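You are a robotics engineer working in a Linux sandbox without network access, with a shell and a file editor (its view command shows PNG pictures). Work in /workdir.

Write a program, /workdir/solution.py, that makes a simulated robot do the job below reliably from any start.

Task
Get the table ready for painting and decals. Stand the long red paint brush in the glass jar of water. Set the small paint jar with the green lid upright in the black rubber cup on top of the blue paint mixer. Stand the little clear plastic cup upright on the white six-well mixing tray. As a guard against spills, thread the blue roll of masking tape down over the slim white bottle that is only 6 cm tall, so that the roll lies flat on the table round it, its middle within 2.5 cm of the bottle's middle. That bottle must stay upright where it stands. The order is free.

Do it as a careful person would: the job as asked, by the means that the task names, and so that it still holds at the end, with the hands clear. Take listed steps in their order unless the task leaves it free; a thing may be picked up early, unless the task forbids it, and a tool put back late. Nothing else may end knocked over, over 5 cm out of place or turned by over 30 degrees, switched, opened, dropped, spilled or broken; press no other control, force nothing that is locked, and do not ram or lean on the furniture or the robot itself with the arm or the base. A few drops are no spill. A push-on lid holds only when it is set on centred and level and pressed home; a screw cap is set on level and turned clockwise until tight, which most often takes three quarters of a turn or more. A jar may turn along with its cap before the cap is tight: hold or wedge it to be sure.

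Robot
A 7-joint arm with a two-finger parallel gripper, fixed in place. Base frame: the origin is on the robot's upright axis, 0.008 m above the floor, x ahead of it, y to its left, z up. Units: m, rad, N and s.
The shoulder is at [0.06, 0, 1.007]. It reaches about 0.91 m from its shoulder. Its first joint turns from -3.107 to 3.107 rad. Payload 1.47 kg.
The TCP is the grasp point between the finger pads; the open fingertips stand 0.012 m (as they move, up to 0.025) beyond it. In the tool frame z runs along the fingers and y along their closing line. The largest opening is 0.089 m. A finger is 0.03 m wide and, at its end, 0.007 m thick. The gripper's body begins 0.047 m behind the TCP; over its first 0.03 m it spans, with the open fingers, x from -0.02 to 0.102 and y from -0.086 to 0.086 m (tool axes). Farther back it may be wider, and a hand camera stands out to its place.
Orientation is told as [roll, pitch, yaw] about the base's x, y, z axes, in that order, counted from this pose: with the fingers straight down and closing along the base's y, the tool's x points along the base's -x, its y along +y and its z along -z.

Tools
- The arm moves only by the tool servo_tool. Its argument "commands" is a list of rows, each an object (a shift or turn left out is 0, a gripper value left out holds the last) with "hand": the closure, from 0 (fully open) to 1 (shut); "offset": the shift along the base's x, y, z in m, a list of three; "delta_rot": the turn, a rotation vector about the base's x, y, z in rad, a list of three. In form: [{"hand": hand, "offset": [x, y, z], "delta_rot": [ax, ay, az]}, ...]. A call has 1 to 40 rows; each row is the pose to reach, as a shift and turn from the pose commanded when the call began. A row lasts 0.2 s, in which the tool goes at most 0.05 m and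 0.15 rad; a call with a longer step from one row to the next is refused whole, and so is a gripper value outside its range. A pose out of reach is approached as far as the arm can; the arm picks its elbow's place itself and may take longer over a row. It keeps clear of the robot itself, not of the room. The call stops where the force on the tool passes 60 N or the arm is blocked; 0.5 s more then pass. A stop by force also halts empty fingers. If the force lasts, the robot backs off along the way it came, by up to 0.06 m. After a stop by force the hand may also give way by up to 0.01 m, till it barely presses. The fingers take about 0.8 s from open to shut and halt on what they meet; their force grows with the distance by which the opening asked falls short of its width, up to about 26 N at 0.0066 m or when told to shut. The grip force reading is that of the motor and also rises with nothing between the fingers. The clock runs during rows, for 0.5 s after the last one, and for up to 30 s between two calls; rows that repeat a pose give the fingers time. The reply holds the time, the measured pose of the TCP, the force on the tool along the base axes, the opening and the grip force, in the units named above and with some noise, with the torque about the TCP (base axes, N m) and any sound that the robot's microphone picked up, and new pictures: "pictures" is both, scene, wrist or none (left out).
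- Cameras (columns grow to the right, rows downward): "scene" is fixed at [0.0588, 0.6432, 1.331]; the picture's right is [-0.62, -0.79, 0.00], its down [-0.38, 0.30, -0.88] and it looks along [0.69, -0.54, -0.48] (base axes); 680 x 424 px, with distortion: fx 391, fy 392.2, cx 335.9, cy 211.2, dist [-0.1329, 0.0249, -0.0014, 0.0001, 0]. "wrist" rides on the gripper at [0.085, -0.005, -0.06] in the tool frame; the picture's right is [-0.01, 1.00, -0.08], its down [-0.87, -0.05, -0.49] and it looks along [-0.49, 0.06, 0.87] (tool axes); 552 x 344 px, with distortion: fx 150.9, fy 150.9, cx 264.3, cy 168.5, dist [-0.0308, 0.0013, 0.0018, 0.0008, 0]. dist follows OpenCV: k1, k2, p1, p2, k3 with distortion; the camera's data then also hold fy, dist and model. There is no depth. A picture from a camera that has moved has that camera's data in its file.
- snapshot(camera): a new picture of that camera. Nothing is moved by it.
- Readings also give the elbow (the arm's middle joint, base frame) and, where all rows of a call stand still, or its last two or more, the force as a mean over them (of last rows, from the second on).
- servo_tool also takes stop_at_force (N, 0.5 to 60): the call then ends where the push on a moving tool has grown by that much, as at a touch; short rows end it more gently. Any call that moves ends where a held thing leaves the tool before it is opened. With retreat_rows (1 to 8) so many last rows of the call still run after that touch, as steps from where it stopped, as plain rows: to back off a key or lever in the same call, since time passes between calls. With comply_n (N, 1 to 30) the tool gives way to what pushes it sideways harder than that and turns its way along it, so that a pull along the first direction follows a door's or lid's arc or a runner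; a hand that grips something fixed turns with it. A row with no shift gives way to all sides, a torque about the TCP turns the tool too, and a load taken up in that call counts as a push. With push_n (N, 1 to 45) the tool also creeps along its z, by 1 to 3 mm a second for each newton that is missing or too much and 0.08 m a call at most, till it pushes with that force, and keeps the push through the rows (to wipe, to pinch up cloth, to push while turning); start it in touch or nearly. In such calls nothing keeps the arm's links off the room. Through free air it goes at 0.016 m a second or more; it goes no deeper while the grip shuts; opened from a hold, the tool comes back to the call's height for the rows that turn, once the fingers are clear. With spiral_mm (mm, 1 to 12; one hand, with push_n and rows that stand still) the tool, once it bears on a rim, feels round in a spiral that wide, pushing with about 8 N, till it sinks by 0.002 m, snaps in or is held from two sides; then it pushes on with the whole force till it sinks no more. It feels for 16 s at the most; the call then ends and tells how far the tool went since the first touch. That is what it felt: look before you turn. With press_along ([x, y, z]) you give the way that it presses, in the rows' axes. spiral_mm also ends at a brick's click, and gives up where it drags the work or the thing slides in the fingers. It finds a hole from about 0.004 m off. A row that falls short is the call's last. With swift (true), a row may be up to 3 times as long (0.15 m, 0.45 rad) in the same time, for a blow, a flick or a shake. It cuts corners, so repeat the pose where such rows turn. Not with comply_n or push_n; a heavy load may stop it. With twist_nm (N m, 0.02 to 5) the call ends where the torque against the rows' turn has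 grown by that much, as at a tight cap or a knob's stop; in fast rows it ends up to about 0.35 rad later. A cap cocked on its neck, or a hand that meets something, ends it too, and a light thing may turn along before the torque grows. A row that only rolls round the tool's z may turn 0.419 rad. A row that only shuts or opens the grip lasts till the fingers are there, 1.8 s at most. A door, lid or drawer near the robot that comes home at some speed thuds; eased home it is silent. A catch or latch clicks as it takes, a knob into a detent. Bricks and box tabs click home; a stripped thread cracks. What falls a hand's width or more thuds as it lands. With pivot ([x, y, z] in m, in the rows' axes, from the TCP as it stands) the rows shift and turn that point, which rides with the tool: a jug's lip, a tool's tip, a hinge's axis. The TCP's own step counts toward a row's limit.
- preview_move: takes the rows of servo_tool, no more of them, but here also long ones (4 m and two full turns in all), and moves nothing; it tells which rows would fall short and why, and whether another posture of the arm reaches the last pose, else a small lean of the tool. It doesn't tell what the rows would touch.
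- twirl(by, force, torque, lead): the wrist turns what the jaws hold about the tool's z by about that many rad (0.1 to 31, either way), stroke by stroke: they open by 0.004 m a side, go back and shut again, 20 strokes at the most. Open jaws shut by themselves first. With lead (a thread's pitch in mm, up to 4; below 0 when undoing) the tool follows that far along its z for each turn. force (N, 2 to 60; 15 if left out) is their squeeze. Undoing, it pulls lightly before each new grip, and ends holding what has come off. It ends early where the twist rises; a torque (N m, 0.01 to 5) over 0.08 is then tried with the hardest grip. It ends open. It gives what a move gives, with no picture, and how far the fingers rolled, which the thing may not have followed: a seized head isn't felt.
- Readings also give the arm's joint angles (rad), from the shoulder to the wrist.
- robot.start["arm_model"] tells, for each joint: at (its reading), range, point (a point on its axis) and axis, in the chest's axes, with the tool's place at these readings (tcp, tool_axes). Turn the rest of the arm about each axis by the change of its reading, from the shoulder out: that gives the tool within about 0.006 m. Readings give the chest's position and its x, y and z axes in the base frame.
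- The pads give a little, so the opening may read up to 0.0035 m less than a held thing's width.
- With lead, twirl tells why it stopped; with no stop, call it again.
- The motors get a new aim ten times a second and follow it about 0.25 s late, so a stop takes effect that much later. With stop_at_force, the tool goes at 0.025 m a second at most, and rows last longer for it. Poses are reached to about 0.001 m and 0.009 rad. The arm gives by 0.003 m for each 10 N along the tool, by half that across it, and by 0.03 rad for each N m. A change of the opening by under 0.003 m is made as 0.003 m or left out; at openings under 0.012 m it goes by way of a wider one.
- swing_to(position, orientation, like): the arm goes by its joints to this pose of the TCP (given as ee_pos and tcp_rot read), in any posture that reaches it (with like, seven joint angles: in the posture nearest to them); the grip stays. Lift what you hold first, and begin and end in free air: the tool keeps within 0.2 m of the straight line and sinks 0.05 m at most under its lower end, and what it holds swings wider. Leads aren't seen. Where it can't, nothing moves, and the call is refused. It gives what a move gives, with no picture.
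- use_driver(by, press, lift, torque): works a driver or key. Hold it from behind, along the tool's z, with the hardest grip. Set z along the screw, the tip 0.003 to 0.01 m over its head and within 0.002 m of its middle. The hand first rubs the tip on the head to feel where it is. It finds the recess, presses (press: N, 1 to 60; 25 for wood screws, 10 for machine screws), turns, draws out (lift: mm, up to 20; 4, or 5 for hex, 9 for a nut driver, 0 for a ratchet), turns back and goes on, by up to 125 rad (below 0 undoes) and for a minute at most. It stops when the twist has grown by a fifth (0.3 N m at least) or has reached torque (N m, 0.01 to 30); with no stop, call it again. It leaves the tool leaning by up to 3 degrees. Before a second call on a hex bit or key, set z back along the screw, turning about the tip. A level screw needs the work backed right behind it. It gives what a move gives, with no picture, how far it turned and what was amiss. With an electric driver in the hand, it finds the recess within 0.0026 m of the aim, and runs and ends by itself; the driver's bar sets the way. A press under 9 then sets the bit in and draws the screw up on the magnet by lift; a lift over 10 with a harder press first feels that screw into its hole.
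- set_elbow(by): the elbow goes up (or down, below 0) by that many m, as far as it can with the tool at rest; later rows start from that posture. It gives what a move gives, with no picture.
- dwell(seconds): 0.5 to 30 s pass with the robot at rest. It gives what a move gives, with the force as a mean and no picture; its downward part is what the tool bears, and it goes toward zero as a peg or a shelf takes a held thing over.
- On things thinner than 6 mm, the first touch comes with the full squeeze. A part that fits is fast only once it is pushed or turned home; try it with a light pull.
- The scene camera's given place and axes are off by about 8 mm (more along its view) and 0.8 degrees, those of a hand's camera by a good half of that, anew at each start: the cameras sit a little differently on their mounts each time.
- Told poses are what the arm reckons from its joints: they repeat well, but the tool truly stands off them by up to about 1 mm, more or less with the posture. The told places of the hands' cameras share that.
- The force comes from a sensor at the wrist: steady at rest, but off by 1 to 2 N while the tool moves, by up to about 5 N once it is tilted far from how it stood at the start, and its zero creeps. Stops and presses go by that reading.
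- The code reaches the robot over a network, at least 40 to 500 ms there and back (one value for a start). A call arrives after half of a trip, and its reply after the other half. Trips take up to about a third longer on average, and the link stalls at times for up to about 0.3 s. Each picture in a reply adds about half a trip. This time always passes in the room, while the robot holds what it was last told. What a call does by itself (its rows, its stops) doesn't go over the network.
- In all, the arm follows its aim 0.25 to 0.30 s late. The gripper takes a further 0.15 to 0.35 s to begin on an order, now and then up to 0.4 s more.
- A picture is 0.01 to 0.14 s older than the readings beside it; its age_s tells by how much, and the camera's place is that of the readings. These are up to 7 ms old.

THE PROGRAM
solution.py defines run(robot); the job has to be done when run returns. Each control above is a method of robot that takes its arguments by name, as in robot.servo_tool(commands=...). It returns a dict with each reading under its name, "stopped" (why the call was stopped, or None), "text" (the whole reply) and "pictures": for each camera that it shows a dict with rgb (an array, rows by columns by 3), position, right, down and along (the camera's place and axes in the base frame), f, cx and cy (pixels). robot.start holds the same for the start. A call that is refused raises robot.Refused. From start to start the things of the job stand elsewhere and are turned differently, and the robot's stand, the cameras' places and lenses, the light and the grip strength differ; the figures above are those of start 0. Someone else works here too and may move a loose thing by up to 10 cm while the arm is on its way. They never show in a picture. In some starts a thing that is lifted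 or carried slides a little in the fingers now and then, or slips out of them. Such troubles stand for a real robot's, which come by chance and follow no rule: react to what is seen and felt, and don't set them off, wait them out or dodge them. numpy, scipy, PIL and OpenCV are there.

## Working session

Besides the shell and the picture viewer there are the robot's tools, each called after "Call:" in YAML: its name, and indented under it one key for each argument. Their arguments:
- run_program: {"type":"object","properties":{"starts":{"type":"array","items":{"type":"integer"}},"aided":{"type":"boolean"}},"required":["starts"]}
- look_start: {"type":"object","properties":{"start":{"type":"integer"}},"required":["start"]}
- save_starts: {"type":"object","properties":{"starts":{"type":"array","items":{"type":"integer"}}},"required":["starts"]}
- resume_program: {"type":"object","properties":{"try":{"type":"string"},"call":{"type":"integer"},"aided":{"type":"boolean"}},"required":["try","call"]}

Start 0 reads:
t: 0.0
ee_pos: [0.3746, -0.1147, 1.0789]
tcp_rot: [0.0, 0.002, 0.0]
ft_force: [0.0, 0.0, 0.0]
moment: [0.0, 0.0, 0.0]
width: 0.0887
grip_force: 0.1
joint angles: [-1.487, -0.778, 0.75, 2.145, 0.497, 1.614, 2.265]
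elbow: [0.0809, 0.1809, 1.2431]
chest position: [-0.0, -0.0001, 1.0072]
chest axes: [[1.0, 0.0, 0.0], [0.0, 1.0, 0.0], [0.0, 0.0, 1.0]]
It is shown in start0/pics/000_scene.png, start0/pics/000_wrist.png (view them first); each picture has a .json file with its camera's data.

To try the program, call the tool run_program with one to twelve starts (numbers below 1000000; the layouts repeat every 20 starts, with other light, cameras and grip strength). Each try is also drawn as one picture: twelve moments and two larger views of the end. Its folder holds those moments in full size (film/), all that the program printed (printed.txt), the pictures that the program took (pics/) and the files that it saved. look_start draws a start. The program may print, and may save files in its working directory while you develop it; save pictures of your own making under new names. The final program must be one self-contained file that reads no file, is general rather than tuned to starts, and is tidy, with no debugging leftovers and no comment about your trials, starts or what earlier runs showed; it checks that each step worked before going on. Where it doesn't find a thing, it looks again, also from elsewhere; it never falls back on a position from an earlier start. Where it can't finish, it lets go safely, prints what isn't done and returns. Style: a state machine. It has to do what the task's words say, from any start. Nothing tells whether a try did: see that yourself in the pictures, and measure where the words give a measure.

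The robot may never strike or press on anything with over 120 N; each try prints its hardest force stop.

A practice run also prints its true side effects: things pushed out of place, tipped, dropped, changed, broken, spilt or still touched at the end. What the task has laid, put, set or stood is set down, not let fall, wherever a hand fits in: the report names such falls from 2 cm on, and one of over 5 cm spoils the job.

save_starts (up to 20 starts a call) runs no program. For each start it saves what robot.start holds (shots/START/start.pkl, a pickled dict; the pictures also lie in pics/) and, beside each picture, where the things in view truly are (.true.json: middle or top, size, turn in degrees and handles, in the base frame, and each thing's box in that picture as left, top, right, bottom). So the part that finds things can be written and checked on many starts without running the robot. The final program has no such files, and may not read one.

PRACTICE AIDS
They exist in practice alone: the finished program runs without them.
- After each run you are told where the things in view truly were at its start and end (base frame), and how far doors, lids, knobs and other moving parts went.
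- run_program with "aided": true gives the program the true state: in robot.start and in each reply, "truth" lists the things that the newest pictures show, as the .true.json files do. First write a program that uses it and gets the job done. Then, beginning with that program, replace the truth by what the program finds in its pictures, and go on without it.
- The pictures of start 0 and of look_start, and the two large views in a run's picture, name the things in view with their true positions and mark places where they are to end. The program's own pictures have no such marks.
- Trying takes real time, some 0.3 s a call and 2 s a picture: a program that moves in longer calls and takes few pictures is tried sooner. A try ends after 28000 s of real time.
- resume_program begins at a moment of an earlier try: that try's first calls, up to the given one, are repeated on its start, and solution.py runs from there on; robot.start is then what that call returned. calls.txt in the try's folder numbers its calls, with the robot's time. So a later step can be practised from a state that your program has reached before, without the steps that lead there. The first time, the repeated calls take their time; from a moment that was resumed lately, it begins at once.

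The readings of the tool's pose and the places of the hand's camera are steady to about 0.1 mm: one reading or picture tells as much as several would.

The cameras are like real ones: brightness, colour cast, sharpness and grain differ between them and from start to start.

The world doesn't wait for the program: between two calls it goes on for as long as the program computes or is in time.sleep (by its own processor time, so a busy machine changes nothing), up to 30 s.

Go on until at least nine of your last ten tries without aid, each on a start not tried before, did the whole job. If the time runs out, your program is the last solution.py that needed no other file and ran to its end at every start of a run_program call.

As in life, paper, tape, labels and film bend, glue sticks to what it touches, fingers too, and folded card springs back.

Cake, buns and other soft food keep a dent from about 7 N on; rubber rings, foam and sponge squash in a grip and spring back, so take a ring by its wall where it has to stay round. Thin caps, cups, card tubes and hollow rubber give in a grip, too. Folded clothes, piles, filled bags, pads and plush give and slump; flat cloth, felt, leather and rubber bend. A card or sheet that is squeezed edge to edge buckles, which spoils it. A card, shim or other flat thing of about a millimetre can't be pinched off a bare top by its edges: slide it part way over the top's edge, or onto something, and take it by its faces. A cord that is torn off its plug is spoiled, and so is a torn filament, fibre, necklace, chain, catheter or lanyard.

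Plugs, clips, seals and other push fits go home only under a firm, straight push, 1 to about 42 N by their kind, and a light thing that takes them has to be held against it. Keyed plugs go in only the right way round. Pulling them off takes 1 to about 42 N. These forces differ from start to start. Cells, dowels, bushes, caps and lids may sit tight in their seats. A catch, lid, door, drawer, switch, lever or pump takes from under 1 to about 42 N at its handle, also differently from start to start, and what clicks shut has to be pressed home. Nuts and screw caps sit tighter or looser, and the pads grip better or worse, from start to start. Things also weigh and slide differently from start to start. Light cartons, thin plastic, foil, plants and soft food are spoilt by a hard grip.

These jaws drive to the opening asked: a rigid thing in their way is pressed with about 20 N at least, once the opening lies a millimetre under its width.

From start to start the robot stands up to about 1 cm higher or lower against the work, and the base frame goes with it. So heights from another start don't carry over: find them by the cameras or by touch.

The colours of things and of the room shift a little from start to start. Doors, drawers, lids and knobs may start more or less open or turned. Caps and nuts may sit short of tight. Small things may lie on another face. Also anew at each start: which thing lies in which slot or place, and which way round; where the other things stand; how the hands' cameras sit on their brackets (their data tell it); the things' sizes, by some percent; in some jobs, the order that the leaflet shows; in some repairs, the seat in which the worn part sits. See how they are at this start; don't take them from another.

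```bash
cd /workdir && ls -laR . | head -50 && cat start0/pics/*.json; nproc; python3 -V; python3 -c "import cv2, scipy, numpy; print(cv2.__version__, scipy.__version__, numpy.__version__)"
```

```text
.:
total 16
drwxr-xr-x  4 agent agent 4096 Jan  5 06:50 .
drwxr-xr-x 22 root  root  4096 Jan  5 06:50 ..
drwxr-xr-x  2 agent agent 4096 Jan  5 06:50 pics
drwxr-xr-x  3 agent agent 4096 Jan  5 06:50 start0

./pics:
total 8
drwxr-xr-x 2 agent agent 4096 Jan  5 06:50 .
drwxr-xr-x 4 agent agent 4096 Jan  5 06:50 ..

./start0:
total 12
drwxr-xr-x 3 agent agent 4096 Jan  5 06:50 .
drwxr-xr-x 4 agent agent 4096 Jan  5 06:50 ..
drwxr-xr-x 2 agent agent 4096 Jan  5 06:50 pics

./start0/pics:
total 700
drwxr-xr-x 2 agent agent   4096 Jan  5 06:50 .
drwxr-xr-x 3 agent agent   4096 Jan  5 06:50 ..
-rw-r--r-- 1 agent agent    277 Jan  1  1970 000_scene.json
-rw-r--r-- 1 agent agent 413576 Jan  1  1970 000_scene.png
-rw-r--r-- 1 agent agent    277 Jan  1  1970 000_wrist.json
-rw-r--r-- 1 agent agent 286704 Jan  1  1970 000_wrist.png
{"position": [0.0588, 0.6432, 1.331], "right": [-0.6151, -0.7884, 0.0], "down": [-0.3783, 0.2952, -0.8774], "along": [0.6917, -0.5397, -0.4798], "f": 391.0, "cx": 335.9, "cy": 211.2, "fy": 392.2, "dist": [-0.1329, 0.0249, -0.0014, 0.0001, 0], "model": "radial", "age_s": 0.135}{"position": [0.2911, -0.1199, 1.1393], "right": [0.0115, 0.9968, 0.0791], "down": [0.8725, -0.0485, 0.4862], "along": [0.4885, 0.0634, -0.8702], "f": 150.9, "cx": 264.3, "cy": 168.5, "fy": 150.9, "dist": [-0.0308, 0.0013, 0.0018, 0.0008, 0], "model": "radial", "age_s": 0.129}2
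Python 3.13.15
4.12.0 1.16.1 2.3.5
```

View /workdir/start0/pics/000_scene.png

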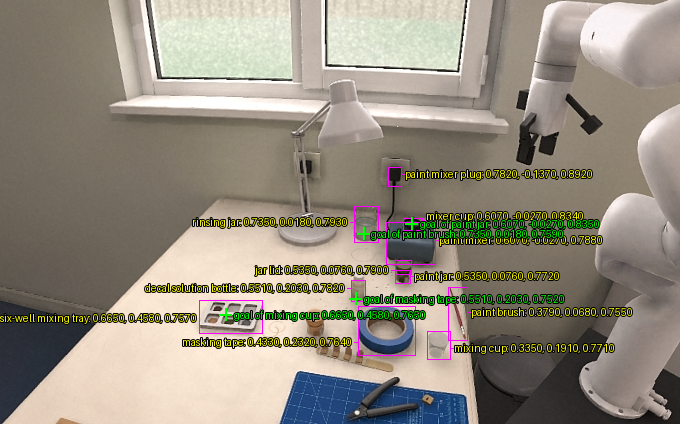

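View /workdir/start0/pics/000_wrist.png

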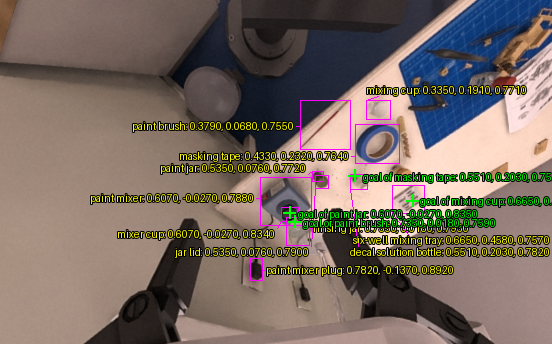

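Call:
save_starts:
  starts: [0,1,2,3,4,5,6,7,8,9,10,11,12,13,14,15,16,17,18,19]

```text
shots/0: start.pkl, pics/000_scene.true.json, pics/000_wrist.true.json
shots/1: start.pkl, pics/000_scene.true.json, pics/000_wrist.true.json
shots/2: start.pkl, pics/000_scene.true.json, pics/000_wrist.true.json
shots/3: start.pkl, pics/000_scene.true.json, pics/000_wrist.true.json
shots/4: start.pkl, pics/000_scene.true.json, pics/000_wrist.true.json
shots/5: start.pkl, pics/000_scene.true.json, pics/000_wrist.true.json
shots/6: start.pkl, pics/000_scene.true.json, pics/000_wrist.true.json
shots/7: start.pkl, pics/000_scene.true.json, pics/000_wrist.true.json
shots/8: start.pkl, pics/000_scene.true.json, pics/000_wrist.true.json
shots/9: start.pkl, pics/000_scene.true.json, pics/000_wrist.true.json
shots/10: start.pkl, pics/000_scene.true.json, pics/000_wrist.true.json
shots/11: start.pkl, pics/000_scene.true.json, pics/000_wrist.true.json
shots/12: start.pkl, pics/000_scene.true.json, pics/000_wrist.true.json
shots/13: start.pkl, pics/000_scene.true.json, pics/000_wrist.true.json
shots/14: start.pkl, pics/000_scene.true.json, pics/000_wrist.true.json
shots/15: start.pkl, pics/000_scene.true.json, pics/000_wrist.true.json
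shots/16: start.pkl, pics/000_scene.true.json, pics/000_wrist.true.json
shots/17: start.pkl, pics/000_scene.true.json, pics/000_wrist.true.json
shots/18: start.pkl, pics/000_scene.true.json, pics/000_wrist.true.json
shots/19: start.pkl, pics/000_scene.true.json, pics/000_wrist.true.json
```

```bash
cd /workdir && ls shots/0 shots/0/pics; cat shots/0/pics/000_scene.true.json; echo; python3 -c "
import pickle,numpy as np
s=pickle.load(open('shots/0/start.pkl','rb'))
for k,v in s.items():
    if k=='pictures':
        for c,p in v.items():
            print(c,{a:(b.shape if hasattr(b,'shape') else b) for a,b in p.items()})
    else: print(k,repr(v))
"; pip list 2>/dev/null; free -g; which gcc g++
```

```text
shots/0:
pics
start.pkl

shots/0/pics:
000_scene.json
000_scene.png
000_scene.true.json
000_wrist.json
000_wrist.png
000_wrist.true.json
{"time_s": 0.0, "things": [{"name": "paint brush", "centre": [0.379, 0.068, 0.755], "size": [0.168, 0.006, 0.007], "yaw": 138.0, "tilt": 1, "foot_top_z": [0.75, 0.76], "box": [448, 287, 467, 340]}, {"name": "rinsing jar", "centre": [0.735, 0.018, 0.793], "size": [0.064, 0.064, 0.082], "yaw": -60.0, "tilt": 0, "foot_top_z": [0.752, 0.834], "box": [354, 206, 378, 242]}, {"name": "paint jar", "centre": [0.535, 0.076, 0.772], "size": [0.034, 0.034, 0.041], "yaw": -59.0, "tilt": 0, "foot_top_z": [0.752, 0.793], "box": [395, 270, 410, 283]}, {"name": "rubber cup of the mixer", "top": [0.607, -0.027, 0.835], "size": [0.039, 0.039], "yaw": -49.0}, {"name": "mixing cup", "centre": [0.335, 0.191, 0.771], "size": [0.04, 0.038, 0.037], "yaw": 68.0, "tilt": 0, "foot_top_z": [0.752, 0.789], "box": [427, 331, 450, 359]}, {"name": "six-well mixing tray", "centre": [0.665, 0.458, 0.757], "size": [0.116, 0.08, 0.01], "yaw": -132.0, "tilt": 0, "foot_top_z":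 [0.752, 0.762], "box": [199, 300, 262, 333]}, {"name": "masking tape", "centre": [0.433, 0.232, 0.764], "size": [0.109, 0.109, 0.024], "yaw": -49.0, "tilt": 0, "foot_top_z": [0.752, 0.776], "box": [358, 306, 415, 355]}, {"name": "decal solution bottle", "centre": [0.551, 0.203, 0.782], "size": [0.028, 0.028, 0.061], "yaw": -49.0, "tilt": 0, "foot_top_z": [0.752, 0.813], "box": [351, 280, 365, 301]}, {"name": "mixer cup", "centre": [0.607, -0.027, 0.834], "moves": "slides", "axis": [0.0, 0.0, -1.0], "now": -0.0, "shut_open": [0.0, 0.004], "box": [403, 218, 422, 230]}, {"name": "jar lid", "centre": [0.535, 0.076, 0.79], "size": [0.037, 0.037, 0.012], "yaw": -59.0, "tilt": 0, "foot_top_z": [0.784, 0.796], "box": [395, 260, 411, 274]}, {"name": "paint mixer", "centre": [0.607, -0.027, 0.788], "size": [0.11, 0.12, 0.073], "yaw": -49.0, "tilt": 0, "foot_top_z": [0.752, 0.825], "box": [386, 222, 435, 264]}, {"name": "paint mixer plug", "centre": [0.782, -0.137, 0.892], "size": [0.036, 0.04, 0.043], "yaw": -139.0, "tilt": 90, "foot_top_z": [0.872, 0.912], "box": [388, 167, 401, 186]}]}
stopped None
text 't: 0.0\nee_pos: [0.3746, -0.1147, 1.0789]\ntcp_rot: [0.0, 0.002, 0.0]\nft_force: [0.0, 0.0, 0.0]\nmoment: [0.0, 0.0, 0.0]\nwidth: 0.0887\ngrip_force: 0.1\njoint angles: [-1.487, -0.778, 0.75, 2.145, 0.497, 1.614, 2.265]\nelbow: [0.0809, 0.1809, 1.2431]\nchest position: [-0.0, -0.0001, 1.0072]\nchest axes: [[1.0, 0.0, 0.0], [0.0, 1.0, 0.0], [0.0, 0.0, 1.0]]'
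t 0.0
ee_pos [0.3746, -0.1147, 1.0789]
tcp_rot [0.0, 0.002, 0.0]
ft_force [0.0, 0.0, 0.0]
moment [0.0, 0.0, 0.0]
width 0.0887
grip_force 0.1
joint angles [-1.487, -0.778, 0.75, 2.145, 0.497, 1.614, 2.265]
elbow [0.0809, 0.1809, 1.2431]
chest position [-0.0, -0.0001, 1.0072]
chest axes [[1.0, 0.0, 0.0], [0.0, 1.0, 0.0], [0.0, 0.0, 1.0]]
scene {'position': (3,), 'right': (3,), 'down': (3,), 'along': (3,), 'f': 391.0, 'cx': 335.9, 'cy': 211.2, 'fy': 392.2, 'dist': (5,), 'model': 'radial', 'age_s': 0.135, 'rgb': (424, 680, 3)}
wrist {'position': (3,), 'right': (3,), 'down': (3,), 'along': (3,), 'f': 150.9, 'cx': 264.3, 'cy': 168.5, 'fy': 150.9, 'dist': (5,), 'model': 'radial', 'age_s': 0.129, 'rgb': (344, 552, 3)}
arm_model {'at': [-1.4865, -0.77772, 0.75014, 2.14501, 0.49812, 1.61513, 2.26474], 'range': [[-3.05433, 3.05433], [-2.02458, 2.05949], [-3.05433, 3.05433], [-0.05236, 3.15905], [-3.05433, 3.05433], [-1.65806, 3.10669], [-3.05433, 3.05433]], 'point': [[0.06, 0.0, 0.0], [0.06, 0.0, 0.0], [0.0427, 0.2048, 0.2088], [0.0806, 0.1806, 0.2357], [0.3262, -0.0563, 0.3187], [0.3262, -0.0563, 0.3187], [0.3748, -0.1147, 0.2217]], 'axis': [[0.0, 0.0, 1.0], [0.9964, 0.0843, 0.0], [-0.0591, 0.6991, 0.7126], [0.688, 0.5457, -0.4783], [0.6394, -0.7677, 0.0439], [0.7684, 0.6399, -0.0012], [-0.0011, -0.0005, -1.0]], 'slides': [False, False, False, False, False, False, False], 'tcp': [0.3746, -0.1148, 0.0719], 'tool_axes': [[-1.0, -0.0004, 0.0011], [-0.0004, 1.0, -0.0005], [-0.0011, -0.0005, -1.0]]}
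               total        used        free      shared  buff/cache   available
Mem:               3           0           3           0           0           3
Swap:              0           0           0which: no gcc in (/usr/local/sbin:/usr/local/bin:/usr/sbin:/usr/bin:/sbin:/bin)
which: no g++ in (/usr/local/sbin:/usr/local/bin:/usr/sbin:/usr/bin:/sbin:/bin)
```

```bash
cd /workdir && mkdir -p dev view && cat > dev/common.py <<'E'
import pickle, json, numpy as np, cv2
def load(s):
    st=pickle.load(open(f'/workdir/shots/{s}/start.pkl','rb'))
    tr={}
    for c in ('wrist','scene'):
        for t in json.load(open(f'/workdir/shots/{s}/pics/000_{c}.true.json'))['things']:
            tr[t['name']]=t
    return st,tr
def save(name,rgb): cv2.imwrite('/workdir/view/'+name, rgb[:,:,::-1] if rgb.ndim==3 else rgb)
def grid(ims,n):
    ims=list(ims)
    while len(ims)%n: ims.append(np.zeros_like(ims[0]))
    return np.vstack([np.hstack(ims[i:i+n]) for i in range(0,len(ims),n)])
E
cd dev && python3 -c "
from common import *
names=['paint brush','rinsing jar','paint jar','jar lid','rubber cup of the mixer','paint mixer','mixing cup','six-well mixing tray','masking tape','decal solution bottle','paint mixer plug']
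D=[load(s) for s in range(20)]
for n in names:
    print(n)
    for s,(st,tr) in enumerate(D):
        t=tr.get(n)
        if t: print('  ',s,t.get('centre',t.get('top')),t['size'],t['yaw'],t.get('tilt'),t.get('foot_top_z'))
        else: print('  ',s,None)
for s,(st,tr) in enumerate(D):
    p=st['pictures']['scene'];w=st['pictures']['wrist']
    print(s,st['ee_pos'],st['tcp_rot'],p['position'],p['along'],p['f'],w['f'],np.array(w['position'])-st['ee_pos'],w['along'], set(tr)-set(names))
for k in range(0,20,6):
    save(f'sc{k}.png',grid([D[s][0]['pictures']['scene']['rgb'] for s in range(k,min(20,k+6))],2))
save('s0.png',cv2.resize(D[0][0]['pictures']['scene']['rgb'][150:424,170:520],None,fx=4,fy=4,interpolation=cv2.INTER_CUBIC))
"
```

```text
paint brush
   0 [0.379, 0.068, 0.755] [0.168, 0.006, 0.007] 138.0 1 [0.75, 0.76]
   1 [0.546, -0.085, 0.767] [0.168, 0.006, 0.007] 140.0 1 [0.762, 0.772]
   2 [0.316, -0.249, 0.765] [0.168, 0.006, 0.007] 80.0 1 [0.76, 0.77]
   3 [0.508, 0.094, 0.77] [0.168, 0.006, 0.007] -28.0 1 [0.765, 0.775]
   4 [0.423, 0.084, 0.755] [0.168, 0.006, 0.007] -54.0 1 [0.75, 0.76]
   5 [0.45, 0.034, 0.773] [0.168, 0.006, 0.007] 138.0 1 [0.768, 0.778]
   6 [0.401, 0.058, 0.761] [0.168, 0.006, 0.007] 134.0 1 [0.755, 0.766]
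   7 [0.466, 0.094, 0.765] [0.168, 0.006, 0.007] -44.0 1 [0.76, 0.77]
   8 [0.506, -0.112, 0.754] [0.168, 0.006, 0.007] 122.0 1 [0.749, 0.759]
   9 [0.333, 0.3, 0.763] [0.168, 0.006, 0.007] -19.0 1 [0.757, 0.768]
   10 [0.439, -0.044, 0.753] [0.168, 0.006, 0.007] -60.0 1 [0.748, 0.758]
   11 [0.449, 0.032, 0.761] [0.168, 0.006, 0.007] 123.0 1 [0.756, 0.766]
   12 [0.242, 0.3, 0.767] [0.168, 0.006, 0.007] 156.0 1 [0.762, 0.772]
   13 [0.381, 0.082, 0.762] [0.168, 0.006, 0.007] 123.0 1 [0.757, 0.767]
   14 [0.451, 0.083, 0.757] [0.168, 0.006, 0.007] -36.0 1 [0.752, 0.762]
   15 [0.298, -0.249, 0.77] [0.168, 0.006, 0.007] 115.0 1 [0.765, 0.775]
   16 [0.214, 0.337, 0.772] [0.168, 0.006, 0.007] -167.0 1 [0.767, 0.777]
   17 [0.464, 0.118, 0.773] [0.168, 0.006, 0.007] -44.0 1 [0.768, 0.778]
   18 [0.292, 0.311, 0.761] [0.168, 0.006, 0.007] -15.0 1 [0.756, 0.766]
   19 [0.368, 0.173, 0.764] [0.168, 0.006, 0.007] 141.0 1 [0.759, 0.77]
rinsing jar
   0 [0.735, 0.018, 0.793] [0.064, 0.064, 0.082] -60.0 0 [0.752, 0.834]
   1 [0.822, -0.023, 0.805] [0.064, 0.064, 0.082] -58.0 0 [0.764, 0.846]
   2 [0.481, -0.598, 0.803] [0.064, 0.064, 0.082] -95.0 0 [0.762, 0.844]
   3 [0.811, 0.102, 0.808] [0.064, 0.064, 0.082] -49.0 0 [0.767, 0.849]
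   4 [0.751, 0.043, 0.793] [0.064, 0.064, 0.082] -64.0 0 [0.752, 0.834]
   5 [0.764, -0.033, 0.811] [0.064, 0.064, 0.082] -37.0 0 [0.77, 0.852]
   6 [0.733, 0.1, 0.798] [0.064, 0.064, 0.082] -44.0 0 [0.757, 0.839]
   7 [0.748, 0.114, 0.803] [0.064, 0.064, 0.082] -29.0 0 [0.762, 0.844]
   8 [0.776, -0.088, 0.792] [0.064, 0.064, 0.082] -69.0 0 [0.751, 0.833]
   9 [0.558, 0.478, 0.8] [0.064, 0.064, 0.082] -19.0 0 [0.759, 0.841]
   10 [0.724, -0.054, 0.791] [0.064, 0.064, 0.082] -45.0 0 [0.75, 0.832]
   11 [0.759, 0.019, 0.798] [0.064, 0.064, 0.082] -53.0 0 [0.757, 0.839]
   12 [0.482, 0.532, 0.805] [0.064, 0.064, 0.082] 11.0 0 [0.764, 0.846]
   13 [0.749, 0.059, 0.8] [0.064, 0.064, 0.082] -25.0 0 [0.759, 0.841]
   14 [0.792, 0.091, 0.795] [0.064, 0.064, 0.082] -40.0 0 [0.754, 0.836]
   15 [0.516, -0.546, 0.807] [0.064, 0.064, 0.082] -92.0 0 [0.766, 0.848]
   16 [0.5, 0.561, 0.81] [0.064, 0.064, 0.082] 21.0 0 [0.769, 0.851]
   17 [0.809, 0.056, 0.811] [0.064, 0.064, 0.082] -50.0 0 [0.77, 0.852]
   18 [0.558, 0.494, 0.799] [0.064, 0.064, 0.082] 14.0 0 [0.758, 0.84]
   19 [0.781, -0.011, 0.802] [0.064, 0.064, 0.082] -47.0 0 [0.761, 0.843]
paint jar
   0 [0.535, 0.076, 0.772] [0.034, 0.034, 0.041] -59.0 0 [0.752, 0.793]
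   1 [0.603, 0.053, 0.784] [0.034, 0.034, 0.041] -62.0 0 [0.764, 0.805]
   2 [0.37, -0.401, 0.782] [0.034, 0.034, 0.041] -107.0 0 [0.762, 0.803]
   3 [0.574, 0.141, 0.788] [0.034, 0.034, 0.041] -46.0 0 [0.767, 0.808]
   4 [0.533, 0.1, 0.772] [0.034, 0.034, 0.041] -63.0 0 [0.752, 0.793]
   5 [0.544, 0.046, 0.79] [0.034, 0.034, 0.041] -44.0 0 [0.77, 0.811]
   6 [0.52, 0.143, 0.778] [0.034, 0.034, 0.041] -25.0 0 [0.757, 0.798]
   7 [0.539, 0.14, 0.782] [0.034, 0.034, 0.041] -31.0 0 [0.762, 0.803]
   8 [0.555, 0.003, 0.772] [0.034, 0.034, 0.041] -67.0 0 [0.751, 0.792]
   9 [0.376, 0.377, 0.78] [0.034, 0.034, 0.041] 1.0 0 [0.759, 0.8]
   10 [0.505, 0.017, 0.771] [0.034, 0.034, 0.041] -50.0 0 [0.75, 0.791]
   11 [0.531, 0.078, 0.778] [0.034, 0.034, 0.041] -59.0 0 [0.757, 0.798]
   12 [0.299, 0.416, 0.785] [0.034, 0.034, 0.041] -14.0 0 [0.764, 0.805]
   13 [0.546, 0.091, 0.779] [0.034, 0.034, 0.041] -59.0 0 [0.759, 0.8]
   14 [0.574, 0.114, 0.775] [0.034, 0.034, 0.041] -37.0 0 [0.754, 0.795]
   15 [0.392, -0.35, 0.787] [0.034, 0.034, 0.041] -77.0 0 [0.766, 0.807]
   16 [0.109, 0.578, 0.79] [0.034, 0.034, 0.041] 20.0 0 [0.769, 0.81]
   17 [0.589, 0.108, 0.79] [0.034, 0.034, 0.041] -37.0 0 [0.77, 0.811]
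   18 [0.367, 0.374, 0.779] [0.034, 0.034, 0.041] -17.0 0 [0.758, 0.799]
   19 [0.549, 0.059, 0.782] [0.034, 0.034, 0.041] -59.0 0 [0.761, 0.802]
jar lid
   0 [0.535, 0.076, 0.79] [0.037, 0.037, 0.012] -59.0 0 [0.784, 0.796]
   1 [0.603, 0.053, 0.802] [0.037, 0.037, 0.012] -62.0 0 [0.796, 0.808]
   2 [0.37, -0.401, 0.8] [0.037, 0.037, 0.012] -107.0 0 [0.794, 0.806]
   3 None
   4 [0.533, 0.1, 0.79] [0.037, 0.037, 0.012] -63.0 0 [0.784, 0.796]
   5 [0.557, 0.311, 0.808] [0.037, 0.037, 0.012] -35.0 0 [0.802, 0.814]
   6 [0.462, 0.398, 0.795] [0.037, 0.037, 0.012] -25.0 0 [0.789, 0.801]
   7 None
   8 [0.555, 0.003, 0.789] [0.037, 0.037, 0.012] -67.0 0 [0.783, 0.795]
   9 [0.177, 0.562, 0.797] [0.037, 0.037, 0.012] 10.0 0 [0.791, 0.803]
   10 [0.509, 0.292, 0.788] [0.037, 0.037, 0.012] -37.0 0 [0.782, 0.794]
   11 [0.506, 0.334, 0.795] [0.037, 0.037, 0.012] -29.0 0 [0.789, 0.801]
   12 None
   13 [0.546, 0.091, 0.797] [0.037, 0.037, 0.012] -59.0 0 [0.791, 0.803]
   14 None
   15 [0.392, -0.35, 0.804] [0.037, 0.037, 0.012] -77.0 0 [0.798, 0.81]
   16 [0.109, 0.578, 0.807] [0.037, 0.037, 0.012] 20.0 0 [0.801, 0.813]
   17 [0.589, 0.108, 0.808] [0.037, 0.037, 0.012] -37.0 0 [0.802, 0.814]
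   18 [0.367, 0.374, 0.796] [0.037, 0.037, 0.012] -17.0 0 [0.79, 0.802]
   19 [0.549, 0.059, 0.799] [0.037, 0.037, 0.012] -59.0 0 [0.793, 0.805]
rubber cup of the mixer
   0 [0.607, -0.027, 0.835] [0.039, 0.039] -49.0 None None
   1 [0.674, -0.061, 0.847] [0.039, 0.039] -48.0 None None
   2 [0.361, -0.521, 0.845] [0.039, 0.039] -93.0 None None
   3 [0.678, 0.05, 0.85] [0.039, 0.039] -40.0 None None
   4 [0.62, -0.005, 0.835] [0.039, 0.039] -45.0 None None
   5 [0.63, -0.058, 0.853] [0.039, 0.039] -50.0 None None
   6 [0.6, 0.049, 0.84] [0.039, 0.039] -40.0 None None
   7 [0.627, 0.06, 0.845] [0.039, 0.039] -42.0 None None
   8 [0.632, -0.117, 0.834] [0.039, 0.039] -51.0 None None
   9 [0.492, 0.357, 0.842] [0.039, 0.039] -5.0 None None
   10 [0.573, -0.079, 0.833] [0.039, 0.039] -52.0 None None
   11 [0.617, -0.025, 0.84] [0.039, 0.039] -44.0 None None
   12 [0.425, 0.395, 0.847] [0.039, 0.039] 1.0 None None
   13 [0.626, -0.001, 0.842] [0.039, 0.039] -41.0 None None
   14 [0.672, 0.035, 0.837] [0.039, 0.039] -39.0 None None
   15 [0.396, -0.482, 0.849] [0.039, 0.039] -90.0 None None
   16 [0.454, 0.429, 0.852] [0.039, 0.039] 5.0 None None
   17 [0.665, 0.009, 0.853] [0.039, 0.039] -43.0 None None
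   18 [0.488, 0.367, 0.841] [0.039, 0.039] -2.0 None None
   19 [0.636, -0.045, 0.844] [0.039, 0.039] -51.0 None None
paint mixer
   0 [0.607, -0.027, 0.788] [0.11, 0.12, 0.073] -49.0 0 [0.752, 0.825]
   1 [0.674, -0.061, 0.8] [0.11, 0.12, 0.073] -48.0 0 [0.764, 0.837]
   2 [0.361, -0.521, 0.798] [0.11, 0.12, 0.073] -93.0 0 [0.762, 0.835]
   3 None
   4 None
   5 None
   6 None
   7 None
   8 [0.632, -0.117, 0.788] [0.11, 0.12, 0.073] -51.0 0 [0.751, 0.824]
   9 None
   10 None
   11 None
   12 None
   13 [0.626, -0.001, 0.795] [0.11, 0.12, 0.073] -41.0 0 [0.759, 0.832]
   14 None
   15 [0.396, -0.482, 0.803] [0.11, 0.12, 0.073] -90.0 0 [0.766, 0.839]
   16 None
   17 None
   18 [0.488, 0.367, 0.795] [0.11, 0.12, 0.073] -2.0 0 [0.758, 0.831]
   19 [0.636, -0.045, 0.798] [0.11, 0.12, 0.073] -51.0 0 [0.761, 0.834]
mixing cup
   0 [0.335, 0.191, 0.771] [0.04, 0.038, 0.037] 68.0 0 [0.752, 0.789]
   1 [0.435, 0.103, 0.783] [0.04, 0.038, 0.037] 158.0 0 [0.764, 0.801]
   2 [0.283, -0.144, 0.78] [0.04, 0.038, 0.037] -140.0 0 [0.762, 0.799]
   3 [0.409, 0.182, 0.786] [0.04, 0.038, 0.037] 67.0 0 [0.767, 0.805]
   4 [0.338, 0.114, 0.771] [0.04, 0.038, 0.037] 24.0 0 [0.752, 0.789]
   5 [0.338, 0.136, 0.789] [0.04, 0.038, 0.037] -29.0 0 [0.77, 0.807]
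   6 [0.344, 0.171, 0.776] [0.04, 0.038, 0.037] 54.0 0 [0.757, 0.795]
   7 [0.46, 0.178, 0.781] [0.04, 0.038, 0.037] -60.0 0 [0.762, 0.799]
   8 [0.334, 0.149, 0.77] [0.04, 0.038, 0.037] 61.0 0 [0.751, 0.789]
   9 [0.093, 0.301, 0.778] [0.04, 0.038, 0.037] -155.0 0 [0.759, 0.797]
   10 [0.258, 0.173, 0.769] [0.04, 0.038, 0.037] 39.0 0 [0.75, 0.788]
   11 [0.328, 0.159, 0.776] [0.04, 0.038, 0.037] 11.0 0 [0.757, 0.795]
   12 [0.041, 0.335, 0.783] [0.04, 0.038, 0.037] -107.0 0 [0.764, 0.802]
   13 [0.305, 0.2, 0.778] [0.04, 0.038, 0.037] 14.0 0 [0.759, 0.796]
   14 [0.319, 0.177, 0.773] [0.04, 0.038, 0.037] -32.0 0 [0.754, 0.792]
   15 [0.405, -0.297, 0.785] [0.04, 0.038, 0.037] 110.0 0 [0.766, 0.804]
   16 [0.084, 0.337, 0.788] [0.04, 0.038, 0.037] -166.0 0 [0.769, 0.807]
   17 [0.323, 0.225, 0.789] [0.04, 0.038, 0.037] -155.0 0 [0.77, 0.807]
   18 [0.159, 0.312, 0.777] [0.04, 0.038, 0.037] -90.0 0 [0.758, 0.796]
   19 [0.518, 0.109, 0.78] [0.04, 0.038, 0.037] 111.0 0 [0.761, 0.799]
six-well mixing tray
   0 [0.665, 0.458, 0.757] [0.116, 0.08, 0.01] -132.0 0 [0.752, 0.762]
   1 [0.724, 0.414, 0.769] [0.116, 0.08, 0.01] 169.0 0 [0.764, 0.774]
   2 [0.692, -0.207, 0.767] [0.116, 0.08, 0.01] -90.0 0 [0.762, 0.772]
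   3 [0.594, 0.492, 0.772] [0.116, 0.08, 0.01] -147.0 0 [0.767, 0.777]
   4 [0.569, 0.491, 0.757] [0.116, 0.08, 0.01] -13.0 0 [0.752, 0.762]
   5 [0.678, 0.379, 0.775] [0.116, 0.08, 0.01] -138.0 0 [0.77, 0.78]
   6 [0.554, 0.488, 0.762] [0.116, 0.08, 0.01] 167.0 0 [0.757, 0.767]
   7 [0.569, 0.552, 0.767] [0.116, 0.08, 0.01] 64.0 0 [0.762, 0.772]
   8 [0.611, 0.422, 0.756] [0.116, 0.08, 0.01] 75.0 0 [0.751, 0.761]
   9 [0.227, 0.722, 0.764] [0.116, 0.08, 0.01] -114.0 0 [0.759, 0.769]
   10 [0.503, 0.431, 0.755] [0.116, 0.08, 0.01] 130.0 0 [0.75, 0.76]
   11 [0.515, 0.483, 0.762] [0.116, 0.08, 0.01] 117.0 0 [0.757, 0.767]
   12 [-0.014, 0.737, 0.769] [0.116, 0.08, 0.01] -38.0 0 [0.764, 0.774]
   13 [0.621, 0.493, 0.764] [0.116, 0.08, 0.01] -8.0 0 [0.759, 0.769]
   14 [0.593, 0.571, 0.759] [0.116, 0.08, 0.01] -46.0 0 [0.754, 0.764]
   15 [0.709, -0.062, 0.771] [0.116, 0.08, 0.01] -107.0 0 [0.766, 0.776]
   16 [0.095, 0.684, 0.774] [0.116, 0.08, 0.01] 15.0 0 [0.769, 0.779]
   17 [0.545, 0.5, 0.775] [0.116, 0.08, 0.01] 148.0 0 [0.77, 0.78]
   18 [0.128, 0.721, 0.763] [0.116, 0.08, 0.01] 162.0 0 [0.758, 0.768]
   19 [0.688, 0.376, 0.766] [0.116, 0.08, 0.01] 42.0 0 [0.761, 0.771]
masking tape
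   0 [0.433, 0.232, 0.764] [0.109, 0.109, 0.024] -49.0 0 [0.752, 0.776]
   1 [0.496, 0.196, 0.776] [0.111, 0.111, 0.025] -48.0 0 [0.764, 0.789]
   2 [0.418, -0.214, 0.774] [0.113, 0.113, 0.025] -93.0 0 [0.762, 0.787]
   3 [0.466, 0.281, 0.78] [0.116, 0.116, 0.026] -40.0 0 [0.767, 0.793]
   4 [0.427, 0.241, 0.764] [0.108, 0.108, 0.024] -45.0 0 [0.752, 0.776]
   5 [0.463, 0.206, 0.783] [0.117, 0.117, 0.026] -50.0 0 [0.77, 0.796]
   6 [0.388, 0.278, 0.77] [0.11, 0.11, 0.025] -40.0 0 [0.757, 0.782]
   7 [0.423, 0.297, 0.775] [0.116, 0.116, 0.026] -42.0 0 [0.762, 0.788]
   8 [0.467, 0.149, 0.764] [0.111, 0.111, 0.025] -51.0 0 [0.751, 0.776]
   9 [0.186, 0.421, 0.771] [0.105, 0.105, 0.024] -5.0 0 [0.759, 0.783]
   10 [0.416, 0.178, 0.762] [0.105, 0.105, 0.023] -143.0 0 [0.75, 0.773]
   11 [0.422, 0.22, 0.77] [0.109, 0.109, 0.024] -44.0 0 [0.758, 0.782]
   12 [0.114, 0.431, 0.777] [0.115, 0.115, 0.026] 1.0 0 [0.764, 0.79]
   13 [0.428, 0.235, 0.771] [0.11, 0.11, 0.025] -123.0 0 [0.759, 0.784]
   14 [0.455, 0.26, 0.767] [0.115, 0.115, 0.026] -39.0 0 [0.754, 0.78]
   15 [0.436, -0.172, 0.779] [0.114, 0.114, 0.026] -90.0 0 [0.766, 0.792]
   16 [0.142, 0.44, 0.781] [0.104, 0.104, 0.023] 5.0 0 [0.769, 0.792]
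   17 [0.464, 0.248, 0.783] [0.115, 0.115, 0.026] -43.0 0 [0.77, 0.796]
   18 [0.18, 0.418, 0.77] [0.105, 0.105, 0.023] -2.0 0 [0.758, 0.782]
   19 [0.472, 0.221, 0.774] [0.113, 0.113, 0.025] -51.0 0 [0.761, 0.786]
decal solution bottle
   0 [0.551, 0.203, 0.782] [0.028, 0.028, 0.061] -49.0 0 [0.752, 0.813]
   1 [0.615, 0.169, 0.794] [0.028, 0.028, 0.061] -48.0 0 [0.764, 0.825]
   2 [0.483, -0.317, 0.792] [0.028, 0.028, 0.061] -93.0 0 [0.762, 0.823]
   3 [0.588, 0.27, 0.798] [0.028, 0.028, 0.061] -40.0 0 [0.767, 0.828]
   4 [0.548, 0.221, 0.782] [0.028, 0.028, 0.061] -45.0 0 [0.752, 0.813]
   5 [0.58, 0.174, 0.8] [0.028, 0.028, 0.061] -50.0 0 [0.77, 0.831]
   6 [0.509, 0.268, 0.788] [0.028, 0.028, 0.061] -40.0 0 [0.757, 0.818]
   7 [0.545, 0.282, 0.792] [0.028, 0.028, 0.061] -42.0 0 [0.762, 0.823]
   8 [0.584, 0.116, 0.782] [0.028, 0.028, 0.061] -51.0 0 [0.751, 0.812]
   9 [0.291, 0.483, 0.79] [0.028, 0.028, 0.061] -5.0 0 [0.759, 0.82]
   10 [0.528, 0.154, 0.781] [0.028, 0.028, 0.061] -52.0 0 [0.75, 0.811]
   11 [0.543, 0.201, 0.788] [0.028, 0.028, 0.061] -44.0 0 [0.757, 0.818]
   12 [0.213, 0.502, 0.795] [0.028, 0.028, 0.061] 1.0 0 [0.764, 0.825]
   13 [0.541, 0.22, 0.789] [0.028, 0.028, 0.061] -41.0 0 [0.759, 0.82]
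   14 [0.576, 0.252, 0.785] [0.028, 0.028, 0.061] -39.0 0 [0.754, 0.815]
   15 [0.506, -0.272, 0.797] [0.028, 0.028, 0.061] -90.0 0 [0.766, 0.827]
   16 [0.235, 0.519, 0.8] [0.028, 0.028, 0.061] 5.0 0 [0.769, 0.83]
   17 [0.585, 0.232, 0.8] [0.028, 0.028, 0.061] -43.0 0 [0.77, 0.831]
   18 [0.283, 0.484, 0.789] [0.028, 0.028, 0.061] -2.0 0 [0.758, 0.819]
   19 [0.589, 0.188, 0.792] [0.028, 0.028, 0.061] -51.0 0 [0.761, 0.822]
paint mixer plug
   0 [0.782, -0.137, 0.892] [0.036, 0.04, 0.043] -139.0 90 [0.872, 0.912]
   1 None
   2 None
   3 None
   4 None
   5 None
   6 None
   7 None
   8 None
   9 None
   10 None
   11 None
   12 None
   13 [0.814, -0.087, 0.899] [0.036, 0.04, 0.043] -131.0 90 [0.879, 0.919]
   14 None
   15 None
   16 None
   17 None
   18 None
   19 None
0 [0.3746, -0.1147, 1.0789] [0.0, 0.002, 0.0] [0.0588 0.6432 1.331 ] [ 0.6917 -0.5397 -0.4798] 391.0 150.9 [-0.0835 -0.0052  0.0604] [ 0.4885  0.0634 -0.8702] {'mixer cup'}
1 [0.421, 0.0334, 1.0894] [0.0, 0.002, 0.0] [0.2271 0.496  1.3427] [ 0.6795 -0.3854 -0.6243] 365.5 130.4 [-0.0945 -0.0015  0.0658] [ 0.5097  0.003  -0.8604] {'model seat', 'bottle cap', 'seat painting stick', 'front seat base', 'mixer cup'}
2 [0.158, -0.3967, 1.1302] [0.0, 0.0, 0.0] [0.2171 0.4918 1.5009] [-0.2776 -0.7777 -0.564 ] 305.7 152.1 [-0.0829 -0.003   0.062 ] [ 0.526  -0.0302 -0.8499] {'mixer cup', 'white work table'}
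3 [0.4215, -0.1925, 1.0856] [0.0, -0.002, 0.002] [0.2252 0.4941 1.3455] [ 0.496  -0.5611 -0.6627] 361.7 181.0 [-0.0872  0.0018  0.0655] [ 0.5067  0.0393 -0.8612] {'mixer switch', 'mixer cup'}
4 [0.3677, 0.2213, 1.0968] [0.0, 0.0, 0.0] [0.0565 0.6431 1.3328] [ 0.6163 -0.6622 -0.4262] 327.8 157.8 [-0.0832 -0.0013  0.0617] [ 0.4708 -0.045  -0.8811] {'white work table', 'model seat', 'bottle cap', 'front seat base', 'nipper handle'}
5 [0.4102, 0.336, 1.144] [0.0, 0.0, 0.0] [ 0.057  -0.495   1.5092] [ 0.664   0.4773 -0.5755] 384.0 191.4 [-0.0923  0.0034  0.0624] [ 0.5163  0.0677 -0.8537] {'model seat', 'brush cap', 'nipper handle', 'white work table'}
6 [0.3436, 0.4085, 1.1443] [0.0, 0.0, -0.002] [ 0.0526 -0.641   1.498 ] [ 0.2469  0.8605 -0.4456] 338.7 138.9 [-0.0914 -0.0009  0.0636] [ 0.4918 -0.0015 -0.8707] {'model seat', 'brush cap', 'nipper handle', 'white work table'}
7 [0.221, 0.3496, 1.146] [0.0, 0.0, -0.002] [0.2182 0.6464 1.4975] [-0.1722 -0.341  -0.9241] 333.7 156.7 [-0.084   0.0051  0.0606] [ 0.5237 -0.0035 -0.8518] {'spare wheel carrier', 'sprue nippers', 'white work table', 'brush cap', 'half-round file', 'front seat base', 'nipper handle'}
8 [0.3954, 0.013, 1.1309] [0.0, 0.0, -0.002] [0.2232 0.4939 1.4885] [ 0.3015 -0.5837 -0.7539] 353.1 144.6 [-0.0903 -0.0049  0.0629] [ 0.4709 -0.012  -0.8821] {'model seat', 'bottle cap', 'seat painting stick', 'front seat base', 'mixer cup'}
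9 [0.0742, 0.4853, 1.0795] [0.002, -0.003, 0.005] [ 0.4036 -0.6402  1.3437] [ 0.3395  0.9363 -0.0895] 374.1 204.2 [-0.0905  0.0051  0.0602] [ 0.5884  0.034  -0.8079] {'model seat', 'seat painting stick', 'brush cap', 'nipper handle'}
10 [0.3772, 0.1062, 1.084] [0.0, 0.0, 0.0] [0.0541 0.6429 1.3288] [ 0.3883 -0.6803 -0.6216] 371.0 147.2 [-0.0825  0.0011  0.0597] [ 0.5855  0.006  -0.8106] {'white work table', 'model seat', 'bottle cap', 'seat painting stick', 'mixer cup'}
11 [0.381, 0.3124, 1.1005] [0.0, 0.0, 0.002] [ 0.0514 -0.6415  1.3367] [ 0.1394  0.8092 -0.5708] 324.4 249.5 [-0.0887  0.0041  0.0626] [ 0.4955  0.0071 -0.8686] {'model seat', 'seat painting stick', 'nipper handle', 'white work table'}
12 [-0.0623, 0.4488, 1.1141] [0.0, 0.0, 0.0] [0.2204 0.5007 1.4989] [ 0.0367  0.0678 -0.997 ] 318.9 136.8 [-0.0941  0.0024  0.0654] [ 0.4897 -0.015  -0.8718] {'sprue nippers', 'white work table', 'model seat', 'brush cap', 'front seat base', 'nipper handle', 'cement bottle'}
13 [0.4585, 0.0283, 1.1002] [0.0, -0.002, 0.0] [0.0525 0.6416 1.3385] [ 0.2379 -0.801  -0.5493] 320.0 145.9 [-0.0912 -0.0033  0.0603] [ 0.4544 -0.0539 -0.8892] {'white work table', 'model seat', 'bottle cap', 'desk lamp', 'mixer cup'}
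14 [0.3554, 0.3986, 1.1076] [0.0, 0.0, 0.002] [ 0.2254 -0.4945  1.4922] [ 0.5156  0.5269 -0.6757] 308.5 160.0 [-0.0835  0.0024  0.0637] [ 0.5374 -0.0296 -0.8429] {'sprue nippers', 'white work table', 'model seat', 'brush cap', 'nipper handle', 'cement bottle'}
15 [0.0884, -0.4237, 1.0717] [0.0, 0.0, 0.0] [0.22   0.4921 1.5048] [ 0.0028 -0.7539 -0.657 ] 346.3 146.2 [-0.0902 -0.0026  0.0619] [ 0.5031  0.0328 -0.8636] {'mixer switch', 'mixer cup', 'white work table'}
16 [0.0988, 0.4883, 1.1512] [-0.002, 0.0, 0.001] [ 0.4027 -0.4929  1.5071] [ 0.2576  0.6795 -0.6869] 321.6 152.5 [-0.0885  0.0036  0.0652] [ 0.4579  0.0335 -0.8884] {'model seat', 'bottle cap', 'seat painting stick'}
17 [0.3809, 0.0926, 1.1163] [0.002, -0.002, -0.002] [0.2224 0.4943 1.5058] [ 0.2146 -0.5078 -0.8343] 374.1 150.5 [-0.0932  0.0014  0.0639] [ 0.4829  0.0299 -0.8752] {'white work table', 'model seat', 'bottle cap', 'seat painting stick', 'mixer cup', 'front seat base'}
18 [0.3723, 0.1211, 1.0842] [0.002, 0.0, -0.002] [ 0.3936 -0.4951  1.4968] [-0.6091  0.4703 -0.6386] 314.0 155.2 [-0.0852 -0.0037  0.0617] [ 0.4977 -0.0398 -0.8664] {'mixer switch', 'mixer cup', 'white work table'}
19 [0.391, -0.0231, 1.078] [0.0, 0.0, -0.002] [0.226  0.6442 1.5002] [ 0.5757 -0.5489 -0.6061] 366.5 225.7 [-0.0897  0.0042  0.0655] [ 0.4804  0.0401 -0.8761] {'model seat', 'bottle cap', 'front seat base', 'mixer cup'}
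```

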